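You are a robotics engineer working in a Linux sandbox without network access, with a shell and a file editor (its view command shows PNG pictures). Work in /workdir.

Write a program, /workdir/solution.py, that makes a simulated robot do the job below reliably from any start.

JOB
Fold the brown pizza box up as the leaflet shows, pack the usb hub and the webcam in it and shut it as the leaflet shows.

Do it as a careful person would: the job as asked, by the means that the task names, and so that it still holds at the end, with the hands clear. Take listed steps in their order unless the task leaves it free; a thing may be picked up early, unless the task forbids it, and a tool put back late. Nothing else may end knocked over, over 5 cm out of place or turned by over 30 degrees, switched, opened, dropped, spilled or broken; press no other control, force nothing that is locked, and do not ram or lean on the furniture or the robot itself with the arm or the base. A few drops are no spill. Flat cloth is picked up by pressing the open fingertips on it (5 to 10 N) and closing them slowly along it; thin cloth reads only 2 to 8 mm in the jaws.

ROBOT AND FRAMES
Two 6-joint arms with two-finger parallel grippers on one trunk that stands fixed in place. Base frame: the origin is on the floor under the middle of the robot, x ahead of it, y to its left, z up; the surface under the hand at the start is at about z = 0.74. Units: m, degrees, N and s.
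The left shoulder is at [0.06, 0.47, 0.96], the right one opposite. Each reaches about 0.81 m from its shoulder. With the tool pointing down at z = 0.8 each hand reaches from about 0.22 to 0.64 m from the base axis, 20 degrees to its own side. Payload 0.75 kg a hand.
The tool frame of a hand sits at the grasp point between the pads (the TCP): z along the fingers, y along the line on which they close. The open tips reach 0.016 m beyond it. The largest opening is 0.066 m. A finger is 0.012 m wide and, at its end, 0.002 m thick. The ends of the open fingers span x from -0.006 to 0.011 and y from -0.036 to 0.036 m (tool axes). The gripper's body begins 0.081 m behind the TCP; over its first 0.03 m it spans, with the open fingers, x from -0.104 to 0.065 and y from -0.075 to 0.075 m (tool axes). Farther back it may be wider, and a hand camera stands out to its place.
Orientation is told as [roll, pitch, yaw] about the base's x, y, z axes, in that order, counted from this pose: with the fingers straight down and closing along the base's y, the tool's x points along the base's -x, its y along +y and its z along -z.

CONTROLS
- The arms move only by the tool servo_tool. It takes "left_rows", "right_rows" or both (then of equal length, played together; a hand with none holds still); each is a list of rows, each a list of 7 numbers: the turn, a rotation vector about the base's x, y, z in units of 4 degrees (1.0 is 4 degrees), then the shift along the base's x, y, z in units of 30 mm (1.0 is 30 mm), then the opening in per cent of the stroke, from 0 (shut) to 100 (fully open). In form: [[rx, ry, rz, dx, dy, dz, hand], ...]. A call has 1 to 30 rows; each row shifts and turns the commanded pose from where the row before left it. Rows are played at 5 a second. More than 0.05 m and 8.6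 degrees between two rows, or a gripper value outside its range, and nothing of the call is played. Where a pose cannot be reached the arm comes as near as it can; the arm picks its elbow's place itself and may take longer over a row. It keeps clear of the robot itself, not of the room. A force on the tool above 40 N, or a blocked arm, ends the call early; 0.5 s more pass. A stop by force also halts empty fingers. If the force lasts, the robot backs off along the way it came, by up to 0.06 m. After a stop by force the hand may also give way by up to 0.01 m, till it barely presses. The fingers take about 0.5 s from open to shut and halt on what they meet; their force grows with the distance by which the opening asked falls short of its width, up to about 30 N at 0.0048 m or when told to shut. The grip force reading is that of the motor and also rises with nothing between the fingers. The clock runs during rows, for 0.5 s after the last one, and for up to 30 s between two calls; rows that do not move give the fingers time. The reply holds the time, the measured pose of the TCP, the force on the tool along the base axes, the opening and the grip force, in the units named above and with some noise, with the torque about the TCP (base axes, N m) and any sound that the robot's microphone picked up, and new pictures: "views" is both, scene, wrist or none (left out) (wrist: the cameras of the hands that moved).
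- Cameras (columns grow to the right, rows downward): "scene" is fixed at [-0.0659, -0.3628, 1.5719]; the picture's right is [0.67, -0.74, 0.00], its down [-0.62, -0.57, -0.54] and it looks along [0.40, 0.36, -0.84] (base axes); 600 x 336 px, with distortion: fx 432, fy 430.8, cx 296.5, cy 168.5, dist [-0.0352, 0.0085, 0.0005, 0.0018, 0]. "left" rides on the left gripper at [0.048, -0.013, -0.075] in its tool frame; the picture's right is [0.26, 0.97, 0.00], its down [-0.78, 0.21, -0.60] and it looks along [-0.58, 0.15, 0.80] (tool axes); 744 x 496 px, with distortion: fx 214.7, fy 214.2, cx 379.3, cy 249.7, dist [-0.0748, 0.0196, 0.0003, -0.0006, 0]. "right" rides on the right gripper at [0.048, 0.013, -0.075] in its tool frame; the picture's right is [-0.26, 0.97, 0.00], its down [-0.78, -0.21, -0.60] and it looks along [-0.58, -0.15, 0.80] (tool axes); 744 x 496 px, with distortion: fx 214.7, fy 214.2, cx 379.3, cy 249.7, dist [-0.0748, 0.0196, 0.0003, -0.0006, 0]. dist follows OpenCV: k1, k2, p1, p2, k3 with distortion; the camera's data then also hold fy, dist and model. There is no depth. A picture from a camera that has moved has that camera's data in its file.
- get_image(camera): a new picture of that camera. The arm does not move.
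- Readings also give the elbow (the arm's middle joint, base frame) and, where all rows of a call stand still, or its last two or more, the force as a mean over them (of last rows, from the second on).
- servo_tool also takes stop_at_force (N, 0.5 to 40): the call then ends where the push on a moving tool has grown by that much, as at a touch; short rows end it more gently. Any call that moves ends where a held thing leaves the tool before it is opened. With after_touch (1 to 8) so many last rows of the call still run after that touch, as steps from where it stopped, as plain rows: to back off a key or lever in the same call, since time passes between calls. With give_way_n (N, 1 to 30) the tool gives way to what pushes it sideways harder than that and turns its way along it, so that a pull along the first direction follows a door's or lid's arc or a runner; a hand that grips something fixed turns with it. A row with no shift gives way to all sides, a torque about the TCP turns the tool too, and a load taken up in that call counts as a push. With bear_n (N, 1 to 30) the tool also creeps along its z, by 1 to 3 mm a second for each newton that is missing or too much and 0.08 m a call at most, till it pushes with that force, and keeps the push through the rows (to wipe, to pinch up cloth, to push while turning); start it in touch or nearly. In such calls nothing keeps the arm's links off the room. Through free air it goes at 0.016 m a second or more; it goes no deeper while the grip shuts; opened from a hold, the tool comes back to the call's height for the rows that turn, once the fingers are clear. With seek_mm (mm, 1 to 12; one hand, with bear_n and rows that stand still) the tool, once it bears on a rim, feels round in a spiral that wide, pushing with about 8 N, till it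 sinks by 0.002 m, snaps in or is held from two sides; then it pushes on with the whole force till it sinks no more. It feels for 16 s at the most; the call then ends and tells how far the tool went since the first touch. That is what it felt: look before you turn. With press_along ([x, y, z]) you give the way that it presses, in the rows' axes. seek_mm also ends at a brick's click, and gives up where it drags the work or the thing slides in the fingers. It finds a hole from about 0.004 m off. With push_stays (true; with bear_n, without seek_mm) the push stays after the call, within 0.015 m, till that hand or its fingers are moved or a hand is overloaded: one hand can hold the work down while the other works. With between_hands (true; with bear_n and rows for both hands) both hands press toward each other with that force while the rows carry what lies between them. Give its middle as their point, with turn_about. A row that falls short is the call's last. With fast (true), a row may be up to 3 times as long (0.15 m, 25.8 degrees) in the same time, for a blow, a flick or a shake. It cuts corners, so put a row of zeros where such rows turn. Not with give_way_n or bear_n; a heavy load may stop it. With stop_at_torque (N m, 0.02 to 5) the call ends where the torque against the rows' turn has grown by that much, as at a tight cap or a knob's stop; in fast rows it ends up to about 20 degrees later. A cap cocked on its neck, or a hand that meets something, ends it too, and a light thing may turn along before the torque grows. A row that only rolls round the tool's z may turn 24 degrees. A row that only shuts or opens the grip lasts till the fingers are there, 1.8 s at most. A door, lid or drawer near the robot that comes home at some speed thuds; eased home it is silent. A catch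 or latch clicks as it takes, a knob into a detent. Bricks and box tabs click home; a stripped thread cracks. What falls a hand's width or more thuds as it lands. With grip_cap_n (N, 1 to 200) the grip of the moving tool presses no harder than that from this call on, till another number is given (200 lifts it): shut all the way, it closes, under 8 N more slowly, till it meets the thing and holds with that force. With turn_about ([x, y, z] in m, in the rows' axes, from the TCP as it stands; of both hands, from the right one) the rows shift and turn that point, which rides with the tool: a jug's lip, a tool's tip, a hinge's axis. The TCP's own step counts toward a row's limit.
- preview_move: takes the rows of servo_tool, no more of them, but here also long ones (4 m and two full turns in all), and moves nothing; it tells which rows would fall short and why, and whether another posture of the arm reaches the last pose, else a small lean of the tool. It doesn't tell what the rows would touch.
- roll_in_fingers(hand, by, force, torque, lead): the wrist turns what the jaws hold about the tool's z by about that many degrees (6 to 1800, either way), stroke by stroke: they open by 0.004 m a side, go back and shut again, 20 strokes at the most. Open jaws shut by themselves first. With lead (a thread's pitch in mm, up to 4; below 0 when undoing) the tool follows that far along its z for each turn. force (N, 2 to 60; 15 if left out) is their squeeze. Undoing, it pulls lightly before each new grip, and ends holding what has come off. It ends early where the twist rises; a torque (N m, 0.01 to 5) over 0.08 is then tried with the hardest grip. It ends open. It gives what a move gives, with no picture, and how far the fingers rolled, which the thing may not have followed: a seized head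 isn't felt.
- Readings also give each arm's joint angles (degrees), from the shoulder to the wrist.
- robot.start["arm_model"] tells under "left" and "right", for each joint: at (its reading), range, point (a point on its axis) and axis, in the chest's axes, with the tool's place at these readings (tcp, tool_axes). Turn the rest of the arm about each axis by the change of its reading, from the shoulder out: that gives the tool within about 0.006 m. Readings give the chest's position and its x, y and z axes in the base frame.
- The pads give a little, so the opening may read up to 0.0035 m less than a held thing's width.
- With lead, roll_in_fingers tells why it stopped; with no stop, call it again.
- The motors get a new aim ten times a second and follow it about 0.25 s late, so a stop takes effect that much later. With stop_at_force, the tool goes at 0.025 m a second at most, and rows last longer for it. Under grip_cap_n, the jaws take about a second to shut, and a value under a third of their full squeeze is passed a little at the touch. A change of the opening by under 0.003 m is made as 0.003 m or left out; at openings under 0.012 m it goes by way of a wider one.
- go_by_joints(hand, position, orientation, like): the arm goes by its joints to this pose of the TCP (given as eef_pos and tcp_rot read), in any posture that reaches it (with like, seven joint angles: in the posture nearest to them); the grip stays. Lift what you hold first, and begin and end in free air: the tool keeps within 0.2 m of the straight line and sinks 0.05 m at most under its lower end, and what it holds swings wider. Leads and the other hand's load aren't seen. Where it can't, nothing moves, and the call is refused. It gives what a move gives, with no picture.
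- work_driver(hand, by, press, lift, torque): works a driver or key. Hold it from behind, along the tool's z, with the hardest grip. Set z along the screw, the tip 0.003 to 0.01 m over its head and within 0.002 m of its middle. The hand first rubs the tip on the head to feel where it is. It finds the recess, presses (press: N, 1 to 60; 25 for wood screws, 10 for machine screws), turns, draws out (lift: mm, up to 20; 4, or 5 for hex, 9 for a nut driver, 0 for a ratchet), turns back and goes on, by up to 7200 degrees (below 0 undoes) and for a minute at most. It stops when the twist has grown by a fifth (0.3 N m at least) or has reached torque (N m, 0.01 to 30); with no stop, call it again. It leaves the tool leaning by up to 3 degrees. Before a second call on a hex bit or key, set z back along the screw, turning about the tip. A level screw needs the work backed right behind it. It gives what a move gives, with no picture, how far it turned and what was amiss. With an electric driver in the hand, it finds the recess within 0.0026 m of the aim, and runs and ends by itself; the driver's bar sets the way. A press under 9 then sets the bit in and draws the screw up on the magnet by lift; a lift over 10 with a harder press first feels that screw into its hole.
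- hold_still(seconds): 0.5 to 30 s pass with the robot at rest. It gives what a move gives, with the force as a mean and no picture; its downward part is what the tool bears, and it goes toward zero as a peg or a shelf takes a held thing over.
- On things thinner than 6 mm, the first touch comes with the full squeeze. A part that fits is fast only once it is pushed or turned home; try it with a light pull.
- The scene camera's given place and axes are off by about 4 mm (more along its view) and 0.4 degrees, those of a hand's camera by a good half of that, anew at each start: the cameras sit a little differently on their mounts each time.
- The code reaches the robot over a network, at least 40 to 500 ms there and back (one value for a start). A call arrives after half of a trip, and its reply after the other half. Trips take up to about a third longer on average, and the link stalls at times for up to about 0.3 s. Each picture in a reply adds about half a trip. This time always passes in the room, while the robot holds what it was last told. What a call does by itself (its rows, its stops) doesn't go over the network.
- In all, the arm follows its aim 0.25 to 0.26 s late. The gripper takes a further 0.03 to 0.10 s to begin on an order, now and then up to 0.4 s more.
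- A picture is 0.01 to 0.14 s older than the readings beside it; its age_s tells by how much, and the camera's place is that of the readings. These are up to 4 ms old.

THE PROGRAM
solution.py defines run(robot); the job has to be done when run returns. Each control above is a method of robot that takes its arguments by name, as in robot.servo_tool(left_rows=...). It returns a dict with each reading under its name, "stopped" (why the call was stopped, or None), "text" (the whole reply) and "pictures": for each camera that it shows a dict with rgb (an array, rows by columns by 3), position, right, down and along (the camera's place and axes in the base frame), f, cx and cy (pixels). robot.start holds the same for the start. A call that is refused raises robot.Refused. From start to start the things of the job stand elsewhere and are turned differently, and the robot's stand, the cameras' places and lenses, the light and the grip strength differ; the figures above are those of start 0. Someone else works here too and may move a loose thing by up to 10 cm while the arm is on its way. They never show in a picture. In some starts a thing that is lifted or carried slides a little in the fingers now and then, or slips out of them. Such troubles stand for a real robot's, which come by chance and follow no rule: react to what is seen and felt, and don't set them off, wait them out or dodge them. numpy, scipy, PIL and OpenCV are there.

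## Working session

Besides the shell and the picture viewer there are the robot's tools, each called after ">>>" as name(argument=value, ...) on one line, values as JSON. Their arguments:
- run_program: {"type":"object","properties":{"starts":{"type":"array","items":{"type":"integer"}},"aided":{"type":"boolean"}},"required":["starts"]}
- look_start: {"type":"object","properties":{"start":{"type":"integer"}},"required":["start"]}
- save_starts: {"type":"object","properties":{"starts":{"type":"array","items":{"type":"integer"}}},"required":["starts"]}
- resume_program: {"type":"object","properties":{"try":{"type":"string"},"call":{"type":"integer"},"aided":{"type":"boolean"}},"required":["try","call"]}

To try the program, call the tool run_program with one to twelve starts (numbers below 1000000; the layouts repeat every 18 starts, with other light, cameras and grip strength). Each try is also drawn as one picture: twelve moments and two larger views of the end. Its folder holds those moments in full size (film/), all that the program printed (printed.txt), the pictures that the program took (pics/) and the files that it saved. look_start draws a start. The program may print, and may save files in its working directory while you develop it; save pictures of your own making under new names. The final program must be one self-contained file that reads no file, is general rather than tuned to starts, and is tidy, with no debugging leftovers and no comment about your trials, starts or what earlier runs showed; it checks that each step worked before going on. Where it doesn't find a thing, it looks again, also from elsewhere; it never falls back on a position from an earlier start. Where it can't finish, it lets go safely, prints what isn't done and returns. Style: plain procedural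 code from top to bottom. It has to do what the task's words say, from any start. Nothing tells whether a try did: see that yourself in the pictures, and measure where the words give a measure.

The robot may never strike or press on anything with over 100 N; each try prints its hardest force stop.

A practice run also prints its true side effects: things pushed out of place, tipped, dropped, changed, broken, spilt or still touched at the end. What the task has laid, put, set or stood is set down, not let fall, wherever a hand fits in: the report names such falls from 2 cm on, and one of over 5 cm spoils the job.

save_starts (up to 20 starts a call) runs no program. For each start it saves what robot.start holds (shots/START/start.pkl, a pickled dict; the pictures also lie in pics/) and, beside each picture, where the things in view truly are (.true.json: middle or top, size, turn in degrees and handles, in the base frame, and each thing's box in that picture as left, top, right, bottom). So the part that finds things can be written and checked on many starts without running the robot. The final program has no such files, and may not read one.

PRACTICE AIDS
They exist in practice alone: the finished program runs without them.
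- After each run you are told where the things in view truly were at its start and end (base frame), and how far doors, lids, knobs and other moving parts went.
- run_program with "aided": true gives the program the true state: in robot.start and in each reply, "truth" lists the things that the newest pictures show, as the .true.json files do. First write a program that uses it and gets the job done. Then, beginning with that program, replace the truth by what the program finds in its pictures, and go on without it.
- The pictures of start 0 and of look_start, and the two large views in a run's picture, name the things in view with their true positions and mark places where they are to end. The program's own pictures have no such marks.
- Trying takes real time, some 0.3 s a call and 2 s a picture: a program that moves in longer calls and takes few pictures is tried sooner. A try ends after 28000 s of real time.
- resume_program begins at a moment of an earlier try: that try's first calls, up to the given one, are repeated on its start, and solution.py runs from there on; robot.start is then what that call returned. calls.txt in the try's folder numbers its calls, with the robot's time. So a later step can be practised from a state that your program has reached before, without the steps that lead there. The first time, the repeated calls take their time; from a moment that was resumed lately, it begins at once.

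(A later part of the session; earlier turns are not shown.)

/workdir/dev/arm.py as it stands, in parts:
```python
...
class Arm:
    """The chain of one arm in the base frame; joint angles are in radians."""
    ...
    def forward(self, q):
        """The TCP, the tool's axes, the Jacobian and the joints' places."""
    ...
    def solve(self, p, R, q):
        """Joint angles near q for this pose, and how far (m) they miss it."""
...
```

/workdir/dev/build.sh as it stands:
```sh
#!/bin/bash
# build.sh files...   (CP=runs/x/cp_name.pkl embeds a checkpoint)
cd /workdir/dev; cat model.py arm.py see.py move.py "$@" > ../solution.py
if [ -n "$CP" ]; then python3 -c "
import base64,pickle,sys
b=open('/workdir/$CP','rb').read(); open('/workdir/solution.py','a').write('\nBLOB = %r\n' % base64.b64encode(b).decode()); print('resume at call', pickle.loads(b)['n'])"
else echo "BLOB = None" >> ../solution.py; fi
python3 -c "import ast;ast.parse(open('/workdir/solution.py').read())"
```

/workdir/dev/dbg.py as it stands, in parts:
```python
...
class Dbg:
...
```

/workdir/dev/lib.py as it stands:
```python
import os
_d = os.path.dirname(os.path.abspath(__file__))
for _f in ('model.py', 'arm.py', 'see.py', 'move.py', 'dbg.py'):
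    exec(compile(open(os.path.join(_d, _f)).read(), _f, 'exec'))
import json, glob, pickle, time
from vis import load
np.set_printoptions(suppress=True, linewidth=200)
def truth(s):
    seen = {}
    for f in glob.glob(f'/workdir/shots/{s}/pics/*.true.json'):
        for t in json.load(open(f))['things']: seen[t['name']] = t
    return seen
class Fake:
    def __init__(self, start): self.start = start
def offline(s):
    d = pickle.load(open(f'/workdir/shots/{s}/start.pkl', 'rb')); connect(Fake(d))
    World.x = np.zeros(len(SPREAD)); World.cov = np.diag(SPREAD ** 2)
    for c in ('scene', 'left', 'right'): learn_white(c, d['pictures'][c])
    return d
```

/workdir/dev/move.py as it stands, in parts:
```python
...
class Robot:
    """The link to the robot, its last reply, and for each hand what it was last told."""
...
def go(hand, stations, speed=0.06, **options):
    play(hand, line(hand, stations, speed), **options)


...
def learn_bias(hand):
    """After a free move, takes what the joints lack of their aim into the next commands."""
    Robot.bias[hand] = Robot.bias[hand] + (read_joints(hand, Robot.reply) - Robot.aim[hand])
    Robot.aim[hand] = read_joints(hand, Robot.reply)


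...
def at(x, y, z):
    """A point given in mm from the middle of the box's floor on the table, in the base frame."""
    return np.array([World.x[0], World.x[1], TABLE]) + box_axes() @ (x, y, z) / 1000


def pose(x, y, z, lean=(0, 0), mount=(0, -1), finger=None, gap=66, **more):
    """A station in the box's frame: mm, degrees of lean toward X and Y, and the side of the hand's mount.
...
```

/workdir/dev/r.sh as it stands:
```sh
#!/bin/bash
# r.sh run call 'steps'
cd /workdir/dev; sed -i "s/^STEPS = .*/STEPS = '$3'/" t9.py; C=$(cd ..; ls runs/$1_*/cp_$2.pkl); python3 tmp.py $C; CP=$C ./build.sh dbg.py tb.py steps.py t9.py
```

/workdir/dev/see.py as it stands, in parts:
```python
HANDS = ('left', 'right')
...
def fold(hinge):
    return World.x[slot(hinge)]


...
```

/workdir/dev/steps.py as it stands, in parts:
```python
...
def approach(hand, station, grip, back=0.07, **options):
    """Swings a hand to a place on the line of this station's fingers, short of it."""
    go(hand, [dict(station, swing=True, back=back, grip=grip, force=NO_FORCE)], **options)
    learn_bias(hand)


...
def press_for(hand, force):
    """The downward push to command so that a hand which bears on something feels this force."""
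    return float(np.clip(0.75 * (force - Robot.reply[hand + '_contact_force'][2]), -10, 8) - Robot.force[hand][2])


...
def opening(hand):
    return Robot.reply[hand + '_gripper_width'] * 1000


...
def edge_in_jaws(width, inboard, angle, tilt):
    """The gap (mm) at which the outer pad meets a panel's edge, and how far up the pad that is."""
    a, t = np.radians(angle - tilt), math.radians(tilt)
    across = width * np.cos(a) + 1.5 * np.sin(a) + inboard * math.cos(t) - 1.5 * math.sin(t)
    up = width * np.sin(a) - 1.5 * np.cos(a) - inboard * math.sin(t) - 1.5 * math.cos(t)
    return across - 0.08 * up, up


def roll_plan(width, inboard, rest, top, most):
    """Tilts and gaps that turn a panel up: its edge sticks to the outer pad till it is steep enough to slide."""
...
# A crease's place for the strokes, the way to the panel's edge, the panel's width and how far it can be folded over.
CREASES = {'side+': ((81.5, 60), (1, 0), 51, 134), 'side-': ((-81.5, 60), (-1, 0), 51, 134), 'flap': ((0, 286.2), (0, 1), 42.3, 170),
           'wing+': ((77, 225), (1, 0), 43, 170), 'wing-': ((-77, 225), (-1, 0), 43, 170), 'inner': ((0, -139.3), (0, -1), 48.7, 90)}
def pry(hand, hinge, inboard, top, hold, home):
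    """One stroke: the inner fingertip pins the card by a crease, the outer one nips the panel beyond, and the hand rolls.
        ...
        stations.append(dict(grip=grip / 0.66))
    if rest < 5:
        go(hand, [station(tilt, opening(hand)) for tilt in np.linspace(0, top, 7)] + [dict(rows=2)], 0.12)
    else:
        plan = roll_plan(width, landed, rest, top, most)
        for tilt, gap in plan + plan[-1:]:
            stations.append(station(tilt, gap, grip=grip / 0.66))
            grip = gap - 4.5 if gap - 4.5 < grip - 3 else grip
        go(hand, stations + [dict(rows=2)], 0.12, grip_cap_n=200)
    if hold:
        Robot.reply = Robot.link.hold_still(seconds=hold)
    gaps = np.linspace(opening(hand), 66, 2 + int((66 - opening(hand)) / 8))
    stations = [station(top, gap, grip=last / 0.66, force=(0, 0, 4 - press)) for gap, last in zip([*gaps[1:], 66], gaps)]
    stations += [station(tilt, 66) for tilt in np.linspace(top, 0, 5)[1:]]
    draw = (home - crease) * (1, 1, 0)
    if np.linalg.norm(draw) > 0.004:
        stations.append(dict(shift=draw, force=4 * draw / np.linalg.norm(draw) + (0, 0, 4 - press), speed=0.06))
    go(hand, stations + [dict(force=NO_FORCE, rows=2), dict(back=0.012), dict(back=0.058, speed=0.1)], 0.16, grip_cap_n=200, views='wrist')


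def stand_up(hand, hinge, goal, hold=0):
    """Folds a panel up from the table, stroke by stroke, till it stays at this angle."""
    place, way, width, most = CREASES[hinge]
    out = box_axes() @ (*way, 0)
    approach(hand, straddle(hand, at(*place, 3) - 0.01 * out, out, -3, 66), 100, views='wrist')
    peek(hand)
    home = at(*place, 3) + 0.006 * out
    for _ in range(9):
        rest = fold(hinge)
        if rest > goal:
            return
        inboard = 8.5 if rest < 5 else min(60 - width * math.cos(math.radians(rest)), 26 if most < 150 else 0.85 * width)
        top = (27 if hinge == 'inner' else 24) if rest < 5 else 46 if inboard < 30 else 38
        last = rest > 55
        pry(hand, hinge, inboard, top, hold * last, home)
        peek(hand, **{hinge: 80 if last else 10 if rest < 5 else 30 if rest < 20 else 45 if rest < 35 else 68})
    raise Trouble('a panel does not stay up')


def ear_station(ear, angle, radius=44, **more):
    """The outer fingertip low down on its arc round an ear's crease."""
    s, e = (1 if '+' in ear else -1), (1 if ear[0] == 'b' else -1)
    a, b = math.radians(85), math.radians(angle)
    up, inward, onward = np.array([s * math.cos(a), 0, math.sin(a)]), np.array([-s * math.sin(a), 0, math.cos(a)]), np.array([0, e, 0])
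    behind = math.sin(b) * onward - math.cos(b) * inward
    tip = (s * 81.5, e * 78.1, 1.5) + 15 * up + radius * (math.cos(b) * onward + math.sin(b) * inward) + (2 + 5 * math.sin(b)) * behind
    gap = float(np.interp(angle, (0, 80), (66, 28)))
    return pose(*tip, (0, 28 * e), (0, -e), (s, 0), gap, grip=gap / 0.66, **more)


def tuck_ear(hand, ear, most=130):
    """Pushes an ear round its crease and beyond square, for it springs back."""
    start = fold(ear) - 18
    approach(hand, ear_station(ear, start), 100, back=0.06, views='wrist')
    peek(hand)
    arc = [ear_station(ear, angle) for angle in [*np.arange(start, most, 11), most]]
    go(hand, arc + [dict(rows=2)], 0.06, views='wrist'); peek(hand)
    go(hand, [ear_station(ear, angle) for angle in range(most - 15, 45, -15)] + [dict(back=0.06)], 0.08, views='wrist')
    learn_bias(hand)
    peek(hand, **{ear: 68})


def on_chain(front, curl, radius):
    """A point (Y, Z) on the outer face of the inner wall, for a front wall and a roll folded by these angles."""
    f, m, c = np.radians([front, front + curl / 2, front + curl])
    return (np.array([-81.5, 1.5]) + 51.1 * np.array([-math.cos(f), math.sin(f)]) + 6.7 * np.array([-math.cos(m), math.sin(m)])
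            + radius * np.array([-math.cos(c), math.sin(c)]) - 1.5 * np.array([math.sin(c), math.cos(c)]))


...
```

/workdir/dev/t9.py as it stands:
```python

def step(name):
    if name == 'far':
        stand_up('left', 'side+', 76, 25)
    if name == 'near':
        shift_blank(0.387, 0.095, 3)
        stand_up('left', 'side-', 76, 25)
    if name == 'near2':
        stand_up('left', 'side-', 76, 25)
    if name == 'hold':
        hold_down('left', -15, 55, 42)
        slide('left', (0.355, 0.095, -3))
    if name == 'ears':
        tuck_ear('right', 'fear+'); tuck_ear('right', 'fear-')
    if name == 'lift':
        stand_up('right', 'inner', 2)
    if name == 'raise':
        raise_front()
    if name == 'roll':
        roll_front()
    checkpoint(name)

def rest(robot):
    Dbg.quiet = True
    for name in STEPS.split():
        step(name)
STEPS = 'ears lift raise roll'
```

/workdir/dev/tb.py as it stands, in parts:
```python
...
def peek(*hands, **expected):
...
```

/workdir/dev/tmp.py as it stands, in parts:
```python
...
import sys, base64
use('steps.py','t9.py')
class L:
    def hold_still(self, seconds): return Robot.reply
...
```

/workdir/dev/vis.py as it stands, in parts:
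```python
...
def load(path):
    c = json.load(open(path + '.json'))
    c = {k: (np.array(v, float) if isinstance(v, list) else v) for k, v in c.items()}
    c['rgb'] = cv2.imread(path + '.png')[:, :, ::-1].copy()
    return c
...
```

View /workdir/my/a.png

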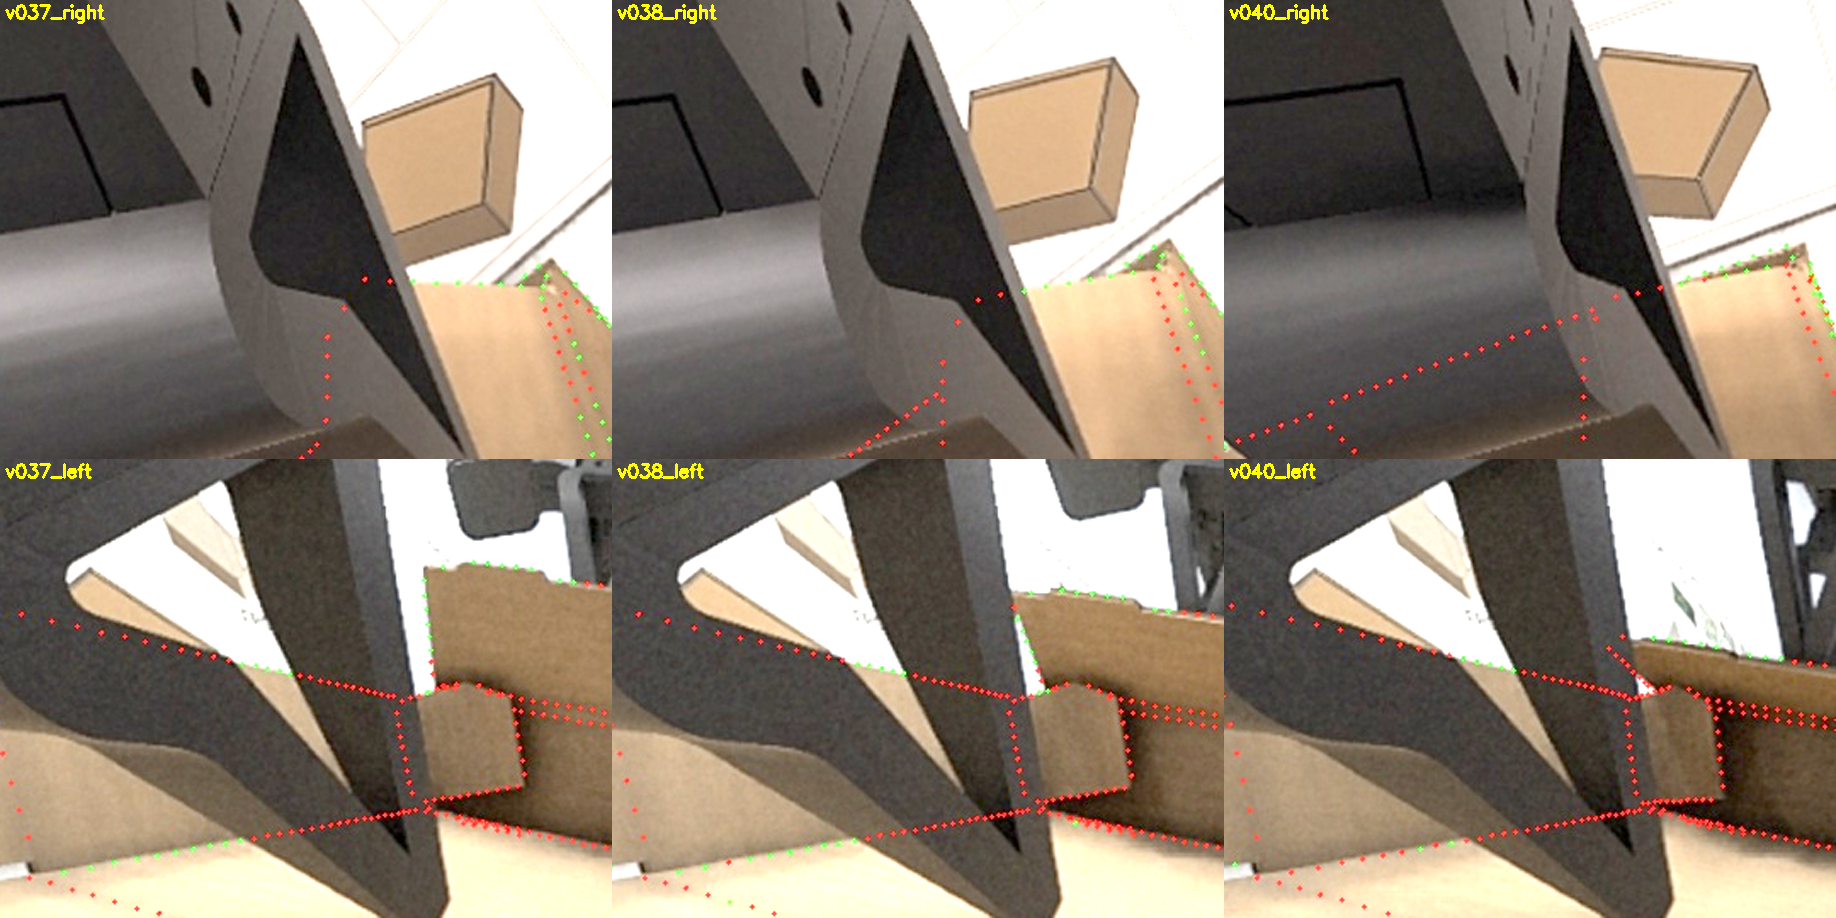

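```bash
cd /workdir/dev; cat >> t9.py <<'E'

def creep():
    hand, ear = 'right', 'fear+'
    approach(hand, ear_station(ear, -18), 100, back=0.06)
    go(hand, [ear_station(ear, a) for a in range(-18, 40, 11)], 0.06)
    for hold in (0, 0, 0, 5, 30, 30, 90):
        go(hand, [ear_station(ear, a) for a in range(42, 109, 11)] + [dict(rows=2)], 0.06, views='wrist')
        a = Dbg.truth[ear]
        for k in range(0, hold, 30):
            Robot.reply = Robot.link.hold_still(seconds=min(30, hold))
        go(hand, [ear_station(ear, a) for a in range(97, 30, -11)] + [dict(rows=2)], 0.06, views='wrist')
        print('hold', hold, 'max', a, 'rest', Dbg.truth[ear], 'ratio %.3f' % (Dbg.truth[ear] / (a - 12)), 'side', Dbg.truth.get('side+'))
E
sed -i "s/    if name == 'lift':/    if name in globals():\n        globals()[name]()\n    if name == 'lift':/" t9.py; ./r.sh 032 hold 'creep' | tail -1
```

```text
resume at call 61Traceback (most recent call last):
  File "/workdir/dev/tmp.py", line 14, in <module>
    try: lib.rest(None)
         ~~~~~~~~^^^^^^
  File "t9.py", line 28, in rest
    step(name)
    ~~~~^^^^^^
  File "t9.py", line 16, in step
    globals()[name]()
    ~~~~~~~~~~~~~~~^^
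  File "t9.py", line 37, in creep
    a = Dbg.truth[ear]
        ^^^^^^^^^
AttributeError: type object 'Dbg' has no attribute 'truth'
```

>>> resume_program(try="032_start12", call=61, aided=true)

```text
start 12: the program ran to its end; ended at 443 s after 22 calls; force stops 0; side effects: kit is still touched; picture: runs/037_start12/film.png
truly, at the start (base frame, m): brown pizza box middle [0.358, 0.087, 0.741], turned -5.0 degrees; usb hub middle [0.35, -0.286, 0.748], turned -26.0 degrees; brown pizza box inside top [0.358, 0.088, 0.743], turned -5.0 degrees; webcam middle [0.286, -0.18, 0.749], turned -42.0 degrees; brown pizza box front wall middle [0.349, -0.02, 0.741], turned to -0.0 degrees (shut 90.0, open 0.0); brown pizza box left side middle [0.251, 0.096, 0.741], turned to -0.0 degrees (shut 90.0, open 0.0); brown pizza box wall top middle [0.346, -0.049, 0.741], turned to -0.0 degrees (shut 90.0, open 0.0); brown pizza box right side middle [0.465, 0.077, 0.741], turned to -0.0 degrees (shut 90.0, open 0.0); brown pizza box left front ear middle [0.242, -0.011, 0.741], turned to -0.0 degrees (shut 90.0, open 0.0); brown pizza box inner wall middle [0.344, -0.077, 0.741], turned to -0.0 degrees (shut 90.0, open 0.0); brown pizza box back wall middle [0.368, 0.194, 0.741], turned to -0.0 degrees (shut 90.0, open 0.0); brown pizza box right front ear middle [0.455, -0.03, 0.741], turned to -0.0 degrees (shut 90.0, open 0.0); brown pizza box left back ear middle [0.261, 0.202, 0.741], turned to 0.0 degrees (shut 90.0, open 0.0); brown pizza box right back ear middle [0.474, 0.184, 0.741], turned to 0.0 degrees (shut 90.0, open 0.0); hard disk middle [0.405, -0.398, 0.789], turned -90.0 degrees; leaflet middle [0.625, 0.015, 0.873], turned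 -89.0 degrees
truly, at the end (base frame, m): brown pizza box middle [0.359, 0.09, 0.741], turned -2.0 degrees; usb hub middle [0.35, -0.286, 0.748], turned -26.0 degrees; brown pizza box inside top [0.359, 0.092, 0.743], turned -2.0 degrees; webcam middle [0.286, -0.18, 0.749], turned -42.0 degrees; brown pizza box right front ear middle [0.414, -0.004, 0.771], turned to 63.4 degrees (shut 90.0, open 0.0); brown pizza box back wall middle [0.363, 0.197, 0.741], turned to 0.2 degrees (shut 90.0, open 0.0); brown pizza box wall top middle [0.353, -0.046, 0.742], turned to -0.1 degrees (shut 90.0, open 0.0); brown pizza box front wall middle [0.354, -0.017, 0.742], turned to 0.1 degrees (shut 90.0, open 0.0); brown pizza box inner wall middle [0.352, -0.075, 0.742], turned to -0.1 degrees (shut 90.0, open 0.0); brown pizza box left back ear middle [0.27, 0.199, 0.765], turned to -14.6 degrees (shut 90.0, open 0.0); brown pizza box left side middle [0.273, 0.093, 0.767], turned to 80.2 degrees (shut 90.0, open 0.0); brown pizza box right back ear middle [0.448, 0.193, 0.767], turned to 0.5 degrees (shut 90.0, open 0.0); brown pizza box right side middle [0.444, 0.086, 0.767], turned to 80.9 degrees (shut 90.0, open 0.0); brown pizza box left front ear middle [0.261, -0.013, 0.765], turned to -14.5 degrees (shut 90.0, open 0.0); brown pizza box lid middle [0.367, 0.299, 0.742], turned to -0.1 degrees (shut 90.0, open 0.0); brown pizza box left lid wing middle [0.271, 0.306, 0.742], turned to 0.1 degrees (shut 90.0, open 0.0)
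truly, parts that move: brown pizza box front wall turns from 90 (shut) to 0 (open) degrees: -0 at the start, -0 to 0.2 on the way, 0.1 at the end; brown pizza box left side turns from 90 (shut) to 0 (open) degrees: -0 at the start, -0 to 80.4 on the way, 80.2 at the end; brown pizza box wall top turns from 90 (shut) to 0 (open) degrees: -0 at the start, -0.1 to -0 on the way, -0.1 at the end; brown pizza box right side turns from 90 (shut) to 0 (open) degrees: -0 at the start, -0 to 83.2 on the way, 80.9 at the end; brown pizza box left front ear turns from 90 (shut) to 0 (open) degrees: -0 at the start, -14.7 to -0 on the way, -14.5 at the end; brown pizza box inner wall turns from 90 (shut) to 0 (open) degrees: -0 at the start, -0.1 to -0 on the way, -0.1 at the end; brown pizza box back wall turns from 90 (shut) to 0 (open) degrees: -0 at the start, -0 to 0.2 on the way, 0.2 at the end; brown pizza box right front ear turns from 90 (shut) to 0 (open) degrees: -0 at the start, -0 to 107.7 on the way, 63.4 at the end
hold 0 max 104.0 rest 52.4 ratio 0.570 side 82.3
hold 0 max 106.2 rest 55.8 ratio 0.592 side 81.8
hold 0 max 105.6 rest 57.6 ratio 0.615 side 81.5
hold 5 max 105.6 rest 61.8 ratio 0.660 side 81.0
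hold 30 max 104.6 rest 62.9 ratio 0.679 side 81.0
hold 30 max 105.6 rest 63.3 ratio 0.676 side 81.0
hold 90 max 105.7 rest 63.4 ratio 0.677 side 80.9
== checkpoint creep at call 83
```

```bash
cd /workdir/dev; python3 - <<'E'
s=open('t9.py').read()
s=s[:s.index('def creep')]+'''def spy(tag=''):
    Robot.link.get_image(camera='left')
    print('   spy', tag, 'w %.1f gf %.0f' % (opening('left'), Robot.reply['left_gripper_force']), {k: v for k, v in Dbg.truth.items() if k in ('side-', 'fear-', 'bear-')}, Dbg.truth['box'][4])

def deep():
    global go
    plain = go
    def spying(*a, **k):
        plain(*a, **k); spy()
    go = spying
    for most, hold in ((134, 12), (150, 12)):
        CREASES['side-'] = ((-81.5, 60), (-1, 0), 51, most)
        pry('left', 'side-', 26, 46, hold, at(-81.5, 60, 3))
        peek('left')
'''
open('t9.py','w').write(s)
s=open('steps.py').read()
s=s.replace("        Robot.reply = Robot.link.hold_still(seconds=hold)\n","        Robot.reply = Robot.link.hold_still(seconds=hold); spy('held')\n")
open('steps.py','w').write(s)
E
sed -i "s/^STEPS = .*/STEPS = 'deep'/" t9.py; CP=runs/031_start12/cp_51.pkl ./build.sh dbg.py tb.py steps.py t9.py; sed -i "s/; spy('held')//" steps.py
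```

```text
resume at call 51
```

>>> resume_program(try="031_start12", call=51, aided=true)

```text
start 12: the program ran to its end; ended at 248 s after 16 calls; force stops 0; side effects: none; picture: runs/038_start12/film.png
truly, at the start (base frame, m): brown pizza box middle [0.358, 0.087, 0.741], turned -5.0 degrees; usb hub middle [0.35, -0.286, 0.748], turned -26.0 degrees; brown pizza box inside top [0.358, 0.088, 0.743], turned -5.0 degrees; webcam middle [0.286, -0.18, 0.749], turned -42.0 degrees; brown pizza box front wall middle [0.349, -0.02, 0.741], turned to -0.0 degrees (shut 90.0, open 0.0); brown pizza box left side middle [0.251, 0.096, 0.741], turned to -0.0 degrees (shut 90.0, open 0.0); brown pizza box wall top middle [0.346, -0.049, 0.741], turned to -0.0 degrees (shut 90.0, open 0.0); brown pizza box right side middle [0.465, 0.077, 0.741], turned to -0.0 degrees (shut 90.0, open 0.0); brown pizza box left front ear middle [0.242, -0.011, 0.741], turned to -0.0 degrees (shut 90.0, open 0.0); brown pizza box inner wall middle [0.344, -0.077, 0.741], turned to -0.0 degrees (shut 90.0, open 0.0); brown pizza box back wall middle [0.368, 0.194, 0.741], turned to -0.0 degrees (shut 90.0, open 0.0); brown pizza box right front ear middle [0.455, -0.03, 0.741], turned to -0.0 degrees (shut 90.0, open 0.0); brown pizza box left back ear middle [0.261, 0.202, 0.741], turned to 0.0 degrees (shut 90.0, open 0.0); brown pizza box right back ear middle [0.474, 0.184, 0.741], turned to 0.0 degrees (shut 90.0, open 0.0); hard disk middle [0.405, -0.398, 0.789], turned -90.0 degrees; leaflet middle [0.625, 0.015, 0.873], turned -89.0 degrees
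truly, at the end (base frame, m): brown pizza box middle [0.387, 0.08, 0.741], turned -1.0 degrees; usb hub middle [0.35, -0.286, 0.748], turned -26.0 degrees; brown pizza box inside top [0.387, 0.081, 0.743], turned -1.0 degrees; webcam middle [0.286, -0.18, 0.749], turned -42.0 degrees; brown pizza box left back ear middle [0.301, 0.188, 0.767], turned to -8.3 degrees (shut 90.0, open 0.0); brown pizza box left side middle [0.303, 0.081, 0.767], turned to 86.1 degrees (shut 90.0, open 0.0); brown pizza box back wall middle [0.389, 0.187, 0.741], turned to -0.0 degrees (shut 90.0, open 0.0); brown pizza box left front ear middle [0.297, -0.026, 0.767], turned to -8.3 degrees (shut 90.0, open 0.0); brown pizza box left lid wing middle [0.294, 0.294, 0.742], turned to 0.1 degrees (shut 90.0, open 0.0); brown pizza box right back ear middle [0.473, 0.185, 0.767], turned to 0.6 degrees (shut 90.0, open 0.0); brown pizza box right side middle [0.471, 0.078, 0.767], turned to 82.6 degrees (shut 90.0, open 0.0); brown pizza box lid middle [0.391, 0.289, 0.741], turned to 0.0 degrees (shut 90.0, open 0.0); brown pizza box front wall middle [0.384, -0.028, 0.742], turned to 0.1 degrees (shut 90.0, open 0.0); brown pizza box wall top middle [0.384, -0.056, 0.742], turned to -0.1 degrees (shut 90.0, open 0.0); brown pizza box right front ear middle [0.469, -0.03, 0.767], turned to 0.5 degrees (shut 90.0, open 0.0); hard disk middle [0.405, -0.398, 0.789], turned -90.0 degrees
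truly, parts that move: brown pizza box front wall turns from 90 (shut) to 0 (open) degrees: -0 at the start, -0 to 0.2 on the way, 0.1 at the end; brown pizza box left side turns from 90 (shut) to 0 (open) degrees: -0 at the start, -0 to 144.7 on the way, 86.1 at the end; brown pizza box wall top turns from 90 (shut) to 0 (open) degrees: -0 at the start, -0.1 to -0 on the way, -0.1 at the end; brown pizza box right side turns from 90 (shut) to 0 (open) degrees: -0 at the start, -0 to 82.9 on the way, 82.6 at the end; brown pizza box left front ear turns from 90 (shut) to 0 (open) degrees: -0 at the start, -23.8 to 0.5 on the way, -8.3 at the end; brown pizza box inner wall turns from 90 (shut) to 0 (open) degrees: -0 at the start, -0.1 to -0 on the way, -0.1 at the end; brown pizza box back wall turns from 90 (shut) to 0 (open) degrees: -0 at the start, -0 to 0.3 on the way, -0 at the end; brown pizza box right front ear turns from 90 (shut) to 0 (open) degrees: -0 at the start, -0 to 0.5 on the way, 0.5 at the end
   spy  w 65.5 gf 0 {'bear-': 0.3, 'side-': 72.9, 'fear-': 0.5} 0
     landed 22.1 of 26.0
     felt 19 press 10
   spy  w 13.9 gf 7 {'bear-': -8.2, 'side-': 138.7, 'fear-': -8.2} 0
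   spy held w 13.6 gf 6 {'bear-': -9.4, 'side-': 139.1, 'fear-': -9.4} 0
   spy  w 65.8 gf 0 {'bear-': 0.2, 'side-': 82.0, 'fear-': 0.2} 0
  #59 look 24 l 151/597 box (383 81 0) T  side+ 83 side- 82
   spy  w 65.5 gf 0 {'bear-': 0.2, 'side-': 82.0, 'fear-': 0.2} 0
     landed 23.7 of 26.0
     felt 23 press 7
   spy  w 11.3 gf 18 {'bear-': -15.9, 'side-': 142.2, 'fear-': -15.9} 0
   spy held w 10.4 gf 15 {'bear-': -23.7, 'side-': 144.7, 'fear-': -23.8} 0
   spy  w 65.8 gf 0 {'bear-': -8.3, 'side-': 86.1, 'fear-': -8.3} 0
  #67 look 25 l 150/545 box (386 79 -1) T  side+ 83 side- 86 fear- -8 bear- -8
== checkpoint deep at call 67
```

```bash
cd /workdir/dev
python3 - <<'E'
s=open('steps.py').read()
s=s.replace("(1, 0), 51, 134)","(1, 0), 51, 150)").replace("(-1, 0), 51, 134)","(-1, 0), 51, 150)")
s=s.replace("26 if most < 150 else","27 if most < 160 else")
s=s.replace("        last = rest > 55\n","        last = rest > 40\n")
s=s.replace("""        go(hand, stations + [dict(rows=2)], 0.12, grip_cap_n=200)
    if hold:
        Robot.reply = Robot.link.hold_still(seconds=hold)
""","""        go(hand, stations + [dict(rows=2)], 0.12, grip_cap_n=200)
    if hold:
        go(hand, [dict(force=(0, 0, -press_for(hand, 25)), rows=2)])
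        Robot.reply = Robot.link.hold_still(seconds=hold); spy(hand, hinge)
""")
a=s.index('def ear_station'); b=s.index('def on_chain')
new='''def ear_station(ear, angle, radius=44, **more):
    """The outer fingertip low down on its arc round an ear's crease; toward the end the jaws shut and the hand leans inward."""
    s, e = (1 if '+' in ear else -1), (1 if ear[0] == 'b' else -1)
    a, b = math.radians(87), math.radians(angle)
    up, inward, onward = np.array([s * math.cos(a), 0, math.sin(a)]), np.array([-s * math.sin(a), 0, math.cos(a)]), np.array([0, e, 0])
    behind = math.sin(b) * onward - math.cos(b) * inward
    tip = (s * 81.5, e * 78.1, 1.5) + 14 * up + radius * (math.cos(b) * onward + math.sin(b) * inward) + (2 + 5 * math.sin(b)) * behind
    gap, lean = float(np.interp(angle, (0, 80, 102, 130), (66, 28, 28, 0))), float(np.interp(angle, (110, 160), (0, 24)))
    return pose(*tip, (-s * lean, 28 * e), (0, -e), (s, 0), gap, grip=gap / 0.66, **more)


def tuck_ear(hand, ear, most=162):
    """Pushes an ear round its crease and far beyond square, for it springs back; then sets its side wall upright again."""
    s, e = (1 if '+' in ear else -1), (1 if ear[0] == 'b' else -1)
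    start = fold(ear) - 18
    approach(hand, ear_station(ear, start), 100, back=0.06, views='wrist')
    peek(hand)
    arc = [ear_station(ear, angle) for angle in [*np.arange(start, most, 11), most]]
    go(hand, arc + [dict(rows=2)], 0.06, views='wrist'); peek(hand)
    stations = [ear_station(ear, angle) for angle in range(most - 15, 55, -15)] + [dict(back=0.06)]
    nudge = [pose(s * x, e * 50, z, (0, 28 * e), (0, -e), (s, 0), 50, grip=50 / 0.66) for x, z in ((100, 65), (100, 36), (79, 36), (94, 36), (94, 70))]
    go(hand, stations + nudge, 0.08, views='wrist')
    learn_bias(hand)
    peek(hand, **{ear: 83})


'''
s=s[:a]+new+s[b:]
open('steps.py','w').write(s)
s=open('t9.py').read()
s=s[:s.index('def spy')]+'''def spy(hand, hinge):
    if hasattr(Dbg, 'dry'): return
    Robot.link.get_image(camera=hand)
    print('   spy w %.1f gf %.0f Fz %.0f' % (opening(hand), Robot.reply[hand + '_gripper_force'], Robot.reply[hand + '_contact_force'][2]), Dbg.truth.get(hinge))
'''
s=s.replace("76, 25)","85, 20)")
open('t9.py','w').write(s)
s=open('steps.py').read().replace("{hinge: 80 if last","{hinge: 88 if last"); open('steps.py','w').write(s)
E
./r.sh 014 a 'far near hold ears lift raise roll'
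```

```text
far      hands 206 table 20 platform 57 leaflet 10 [l(112 60 3)] body-box 19 bend 24 elbow 73 limit 23 calls 19
near     hands 189 table 20 platform 22 leaflet 65 body-box 18 bend 35 elbow 71 limit 14 calls 44
hold     hands 199 table 27 platform 58 leaflet 89 body-box 17 bend 34 elbow 109 limit 34 calls 49
ears     hands 15 table 51 platform 25 leaflet 55 body-box 13 bend 21 elbow 60 limit 17 calls 55
lift     hands 63 table 64 platform 47 leaflet 87 body-box 31 bend 35 elbow 40 limit 4 [r(-0 -155 14)(60 66 40 -14 99 62)] calls 62
raise    hands 68 table 58 platform 103 leaflet 83 body-box 74 bend 26 elbow 74 limit 31 calls 65
roll     hands 45 table 98 platform 113 leaflet 96 body-box 34 bend 29 elbow 44 limit 10 calls 73

resume at call 7
```

>>> resume_program(try="014_start12", call=7, aided=true)

```text
start 12: the program ran to its end; ended at 78 s after 22 calls; force stops 1, the hardest at 46 N; side effects: kit right side is still touched; picture: runs/039_start12/film.png
truly, at the start (base frame, m): brown pizza box middle [0.358, 0.087, 0.741], turned -5.0 degrees; usb hub middle [0.35, -0.286, 0.748], turned -26.0 degrees; brown pizza box inside top [0.358, 0.088, 0.743], turned -5.0 degrees; webcam middle [0.286, -0.18, 0.749], turned -42.0 degrees; brown pizza box front wall middle [0.349, -0.02, 0.741], turned to -0.0 degrees (shut 90.0, open 0.0); brown pizza box left side middle [0.251, 0.096, 0.741], turned to -0.0 degrees (shut 90.0, open 0.0); brown pizza box wall top middle [0.346, -0.049, 0.741], turned to -0.0 degrees (shut 90.0, open 0.0); brown pizza box right side middle [0.465, 0.077, 0.741], turned to -0.0 degrees (shut 90.0, open 0.0); brown pizza box left front ear middle [0.242, -0.011, 0.741], turned to -0.0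 degrees (shut 90.0, open 0.0); brown pizza box inner wall middle [0.344, -0.077, 0.741], turned to -0.0 degrees (shut 90.0, open 0.0); brown pizza box back wall middle [0.368, 0.194, 0.741], turned to -0.0 degrees (shut 90.0, open 0.0); brown pizza box right front ear middle [0.455, -0.03, 0.741], turned to -0.0 degrees (shut 90.0, open 0.0); brown pizza box left back ear middle [0.261, 0.202, 0.741], turned to 0.0 degrees (shut 90.0, open 0.0); brown pizza box right back ear middle [0.474, 0.184, 0.741], turned to 0.0 degrees (shut 90.0, open 0.0); hard disk middle [0.405, -0.398, 0.789], turned -90.0 degrees; leaflet middle [0.625, 0.015, 0.873], turned -89.0 degrees
truly, at the end (base frame, m): brown pizza box middle [0.318, 0.11, 0.741], turned 0.0 degrees; usb hub middle [0.35, -0.286, 0.748], turned -26.0 degrees; brown pizza box inside top [0.318, 0.112, 0.743], turned 0.0 degrees; webcam middle [0.286, -0.18, 0.749], turned -42.0 degrees; brown pizza box right back ear middle [0.413, 0.218, 0.762], turned to 0.3 degrees (shut 90.0, open 0.0); brown pizza box right side middle [0.414, 0.111, 0.763], turned to 55.2 degrees (shut 90.0, open 0.0); brown pizza box back wall middle [0.317, 0.218, 0.742], turned to 0.2 degrees (shut 90.0, open 0.0); brown pizza box right lid wing middle [0.413, 0.324, 0.742], turned to 0.1 degrees (shut 90.0, open 0.0); brown pizza box right front ear middle [0.415, 0.004, 0.763], turned to 0.3 degrees (shut 90.0, open 0.0); brown pizza box lid middle [0.317, 0.32, 0.742], turned to -0.1 degrees (shut 90.0, open 0.0); brown pizza box front wall middle [0.319, 0.003, 0.742], turned to 0.0 degrees (shut 90.0, open 0.0); brown pizza box left back ear middle [0.21, 0.216, 0.742], turned to 0.3 degrees (shut 90.0, open 0.0); brown pizza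 box left side middle [0.211, 0.11, 0.742], turned to 0.4 degrees (shut 90.0, open 0.0); brown pizza box wall top middle [0.319, -0.026, 0.742], turned to -0.0 degrees (shut 90.0, open 0.0); brown pizza box inner wall middle [0.319, -0.054, 0.742], turned to 0.0 degrees (shut 90.0, open 0.0); brown pizza box left lid wing middle [0.22, 0.322, 0.742], turned to 0.2 degrees (shut 90.0, open 0.0)
truly, parts that move: brown pizza box front wall turns from 90 (shut) to 0 (open) degrees: -0 at the start, -0 to 0.2 on the way, 0 at the end; brown pizza box left side turns from 90 (shut) to 0 (open) degrees: -0 at the start, -0 to 0.4 on the way, 0.4 at the end; brown pizza box wall top turns from 90 (shut) to 0 (open) degrees: -0 at the start, -0 to -0 on the way, -0 at the end; brown pizza box right side turns from 90 (shut) to 0 (open) degrees: -0 at the start, -0 to 64.2 on the way, 55.2 at the end; brown pizza box left front ear turns from 90 (shut) to 0 (open) degrees: -0 at the start, -0 to 0.3 on the way, 0.3 at the end; brown pizza box inner wall turns from 90 (shut) to 0 (open) degrees: -0 at the start, -0 to -0 on the way, 0 at the end; brown pizza box back wall turns from 90 (shut) to 0 (open) degrees: -0 at the start, -0 to 0.2 on the way, 0.2 at the end; brown pizza box right front ear turns from 90 (shut) to 0 (open) degrees: -0 at the start, -0 to 0.3 on the way, 0.3 at the end
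  #8 look 7 l 158/475 box (344 119 -6) T  
     landed 7.7 of 8.5
     felt 20 press 11
     meet 58.8 opening 54.2
  #14 look 8 l 145/468 box (343 119 -5) T  side+ 7
     landed 9.9 of 9.4
     felt 19 press 12
     meet 59.9 opening 53.6
  #19 look 9 l 142/469 box (341 115 -3) T  side+ 13
     landed 11.4 of 10.3
     felt 22 press 10
     meet 60.0 opening 55.1
  #24 look 10 l 151/467 box (343 115 -2) T  side+ 28
     landed 15.8 of 15.0
     felt 21 press 9
  #27 look 11 l 151/467 box (339 110 -1) T  side+ 31
     landed 16.9 of 16.3
     felt 19 press 11
TROUBLE a move was cut short: stopped in row 18 (left hand): the force on the tool passed its limit at 46 N (the readings are from after the stop); the commanded pose is now the measured one
```

```bash
cd /workdir/dev; python3 rd.py 039 9 110 | grep -v look | cut -c1-110; python3 - <<'E'
from lib import *
exec(open('steps.py').read())
for rest,d in ((7,9.4),(13,10.3),(28,15),(31,16.3),(48,24)):
    p=roll_plan(51,d,rest,46,150); print(rest,d,'meet %.1f up %.1f'%edge_in_jaws(51,d,rest,-3),' '.join('%.0f:%.0f'%x for x in p))
E
```

```text
9 23s l (107 59 16) miss (0 -1 2) lean (3 0) w 66 gf 0 F (2 -2 3) cmd (0 0 0) 
10 25s l (107 58 2) miss (1 -2 0) lean (3 0) w 66 gf 0 F (1 -2 20) cmd (0 0 -12) 
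11 26s l (104 59 2) miss (2 -1 0) lean (3 0) w 58 gf 1 F (13 -9 7) cmd (0 0 -11) 
12 28s l (102 59 2) miss (0 -1 0) lean (3 0) w 54 gf 9 F (8 -5 8) cmd (0 0 -11) 
13 30s l (97 60 14) miss (-4 0 -0) lean (-23 2) w 52 gf 4 F (9 -6 5) cmd (0 0 -11) 
14 33s l (110 60 68) miss (-2 -0 -5) lean (1 -0) w 66 gf 0 F (-0 1 -4) cmd (0 0 0) 
15 36s l (104 59 1) miss (-1 -1 -0) lean (3 0) w 66 gf 0 F (3 -3 19) cmd (0 0 -12) 
16 38s l (104 60 1) miss (2 -0 -0) lean (3 0) w 59 gf 2 F (13 -9 7) cmd (0 0 -12) 
17 39s l (101 61 2) miss (-1 1 0) lean (3 0) w 54 gf 6 F (8 -5 8) cmd (0 0 -12) 
18 42s l (87 60 20) miss (-8 -0 -2) lean (-43 3) w 47 gf 0 F (5 -3 16) cmd (0 0 -12) 
19 47s l (110 58 69) miss (-3 -0 -4) lean (1 0) w 66 gf 0 F (1 -0 -5) cmd (0 0 0) 
20 50s l (103 59 1) miss (-1 -1 0) lean (3 0) w 66 gf 0 F (4 -4 22) cmd (0 0 -12) 
21 51s l (102 60 1) miss (1 0 0) lean (3 0) w 59 gf 1 F (12 -8 4) cmd (0 0 -10) 
22 53s l (101 61 2) miss (0 1 0) lean (3 0) w 55 gf 5 F (11 -7 5) cmd (0 0 -10) 
23 56s l (87 61 21) miss (-7 1 -1) lean (-43 3) w 47 gf 4 F (6 -3 13) cmd (0 0 -10) 
24 60s l (115 58 69) miss (-1 -1 -4) lean (1 -0) w 66 gf 0 F (-0 0 -6) cmd (0 0 0) 
25 63s l (98 60 2) miss (-1 0 0) lean (3 0) w 66 gf 0 F (2 -2 21) cmd (0 0 -12) 
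26 67s l (81 61 20) miss (-5 1 2) lean (-43 2) w 43 gf 16 F (4 -1 19) cmd (0 0 -9) 
27 71s l (110 56 68) miss (-1 -2 -5) lean (1 -0) w 66 gf 0 F (0 0 -4) cmd (0 0 0) 
28 74s l (97 60 1) miss (-1 -0 0) lean (3 0) w 66 gf 0 F (5 -3 19) cmd (0 0 -12) 
29 78s l (77 60 27) miss (4 0 21) lean (-45 2) w 36 gf 15 F (-5 5 10) cmd (0 0 -11) STOP
7 9.4 meet 59.4 up 6.4 2:59 7:59 12:58 17:58 22:57 26:57 31:56 36:55 41:55 46:54
13 10.3 meet 58.9 up 11.7 2:58 7:58 12:57 17:57 22:56 26:55 31:55 36:54 41:53 46:52
28 15 meet 57.6 up 24.3 2:57 7:55 12:54 17:53 22:51 26:50 31:48 36:47 41:45 46:43
31 16.3 meet 57.3 up 26.6 2:56 7:55 12:54 17:52 22:50 26:48 31:46 36:45 41:42 46:40 46:36 46:31 46:27 46:22 46:18 46:13 46:9
48 24 meet 54.2 up 38.4 2:51 7:48 8:44 9:39 10:35 11:30 12:26 17:25 22:24 26:24 31:23 36:22 41:20 46:19 46:16 46:13
```

```bash
cd /workdir/dev; cat > reg.py <<'E'
from lib import *
rows={h:[] for h in HANDS}
for f in sorted(glob.glob('/workdir/runs/0[23]*_start12/log.pkl')):
    d=pickle.load(open(f,'rb')); n=int(f.split('/')[3][:3])
    if n<29: continue
    Robot.arms={h:Arm(d['first'],h) for h in HANDS}
    for e in d['log']:
        if e['kind']!='move' or e['reply']['stopped']: continue
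        for h,s in e['hands'].items():
            arm=Robot.arms[h]; qc,_=arm.solve(*s['command'],s['q']); J=arm.forward(s['q'])[2]
            W=np.r_[e['reply'][h+'_contact_force'],e['reply'][h+'_moment']]
            rows[h].append(np.r_[np.degrees(qc-s['q']),-J.T@W,np.degrees(s['q']),s['way'],s['force'][2],n])
im=np.full((620,1860,3),255,np.uint8)
for r,h in enumerate(HANDS):
    A=np.array(rows[h])
    for j in range(6):
        x,y=A[:,j],A[:,6+j]; k=np.polyfit(y,x,1); print(h,j,'kp %.0f'%(57.3/k[0]),'offset %.2f'%k[1],'res %.2f'%np.std(x-np.polyval(k,y)),'free tau',np.round(np.percentile(y[A[:,24]==0],[10,50,90]),2))
        for a,b,f,w in zip(x,y,A[:,24],A[:,18+j]):
            cv2.circle(im,(int(j*310+10+290*(a-x.min())/np.ptp(x)),int(r*310+300-290*(b-y.min())/np.ptp(y))),3,(0,0,255) if f<0 else (255,0,0) if w>0 else (0,160,0),-1)
        cv2.putText(im,'%s%d x %.1f..%.1f y %.1f..%.1f'%(h[0],j,x.min(),x.max(),y.min(),y.max()),(j*310+5,r*310+15),0,0.45,(0,0,0))
cv2.imwrite('/workdir/my/a.png',im)
E
python3 reg.py
```

```text
left 0 kp 124 offset 0.54 res 0.43 free tau [-0.21 -0.02  0.37]
left 1 kp 216 offset -0.32 res 0.68 free tau [-2.12 -1.61  0.84]
left 2 kp 345 offset 0.24 res 0.47 free tau [-1.96 -1.09  2.21]
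left 3 kp 969 offset -1.78 res 0.96 free tau [-0.18 -0.04  0.1 ]
left 4 kp -1063 offset -1.36 res 0.90 free tau [-1.1   0.09  1.33]
left 5 kp -15 offset 1.77 res 1.21 free tau [-0.06 -0.01  0.06]
right 0 kp 206 offset 0.19 res 0.41 free tau [-0.84  0.02  0.8 ]
right 1 kp 199 offset -0.30 res 0.68 free tau [-1.31 -0.39  2.59]
right 2 kp 528 offset -0.98 res 0.63 free tau [-3.05 -0.79  2.5 ]
right 3 kp 1198 offset -0.70 res 1.12 free tau [-0.3  -0.01  0.29]
right 4 kp -656 offset 0.22 res 0.84 free tau [-1.82 -0.46  1.71]
right 5 kp 30 offset 0.76 res 1.26 free tau [-0.06 -0.01  0.06]
```

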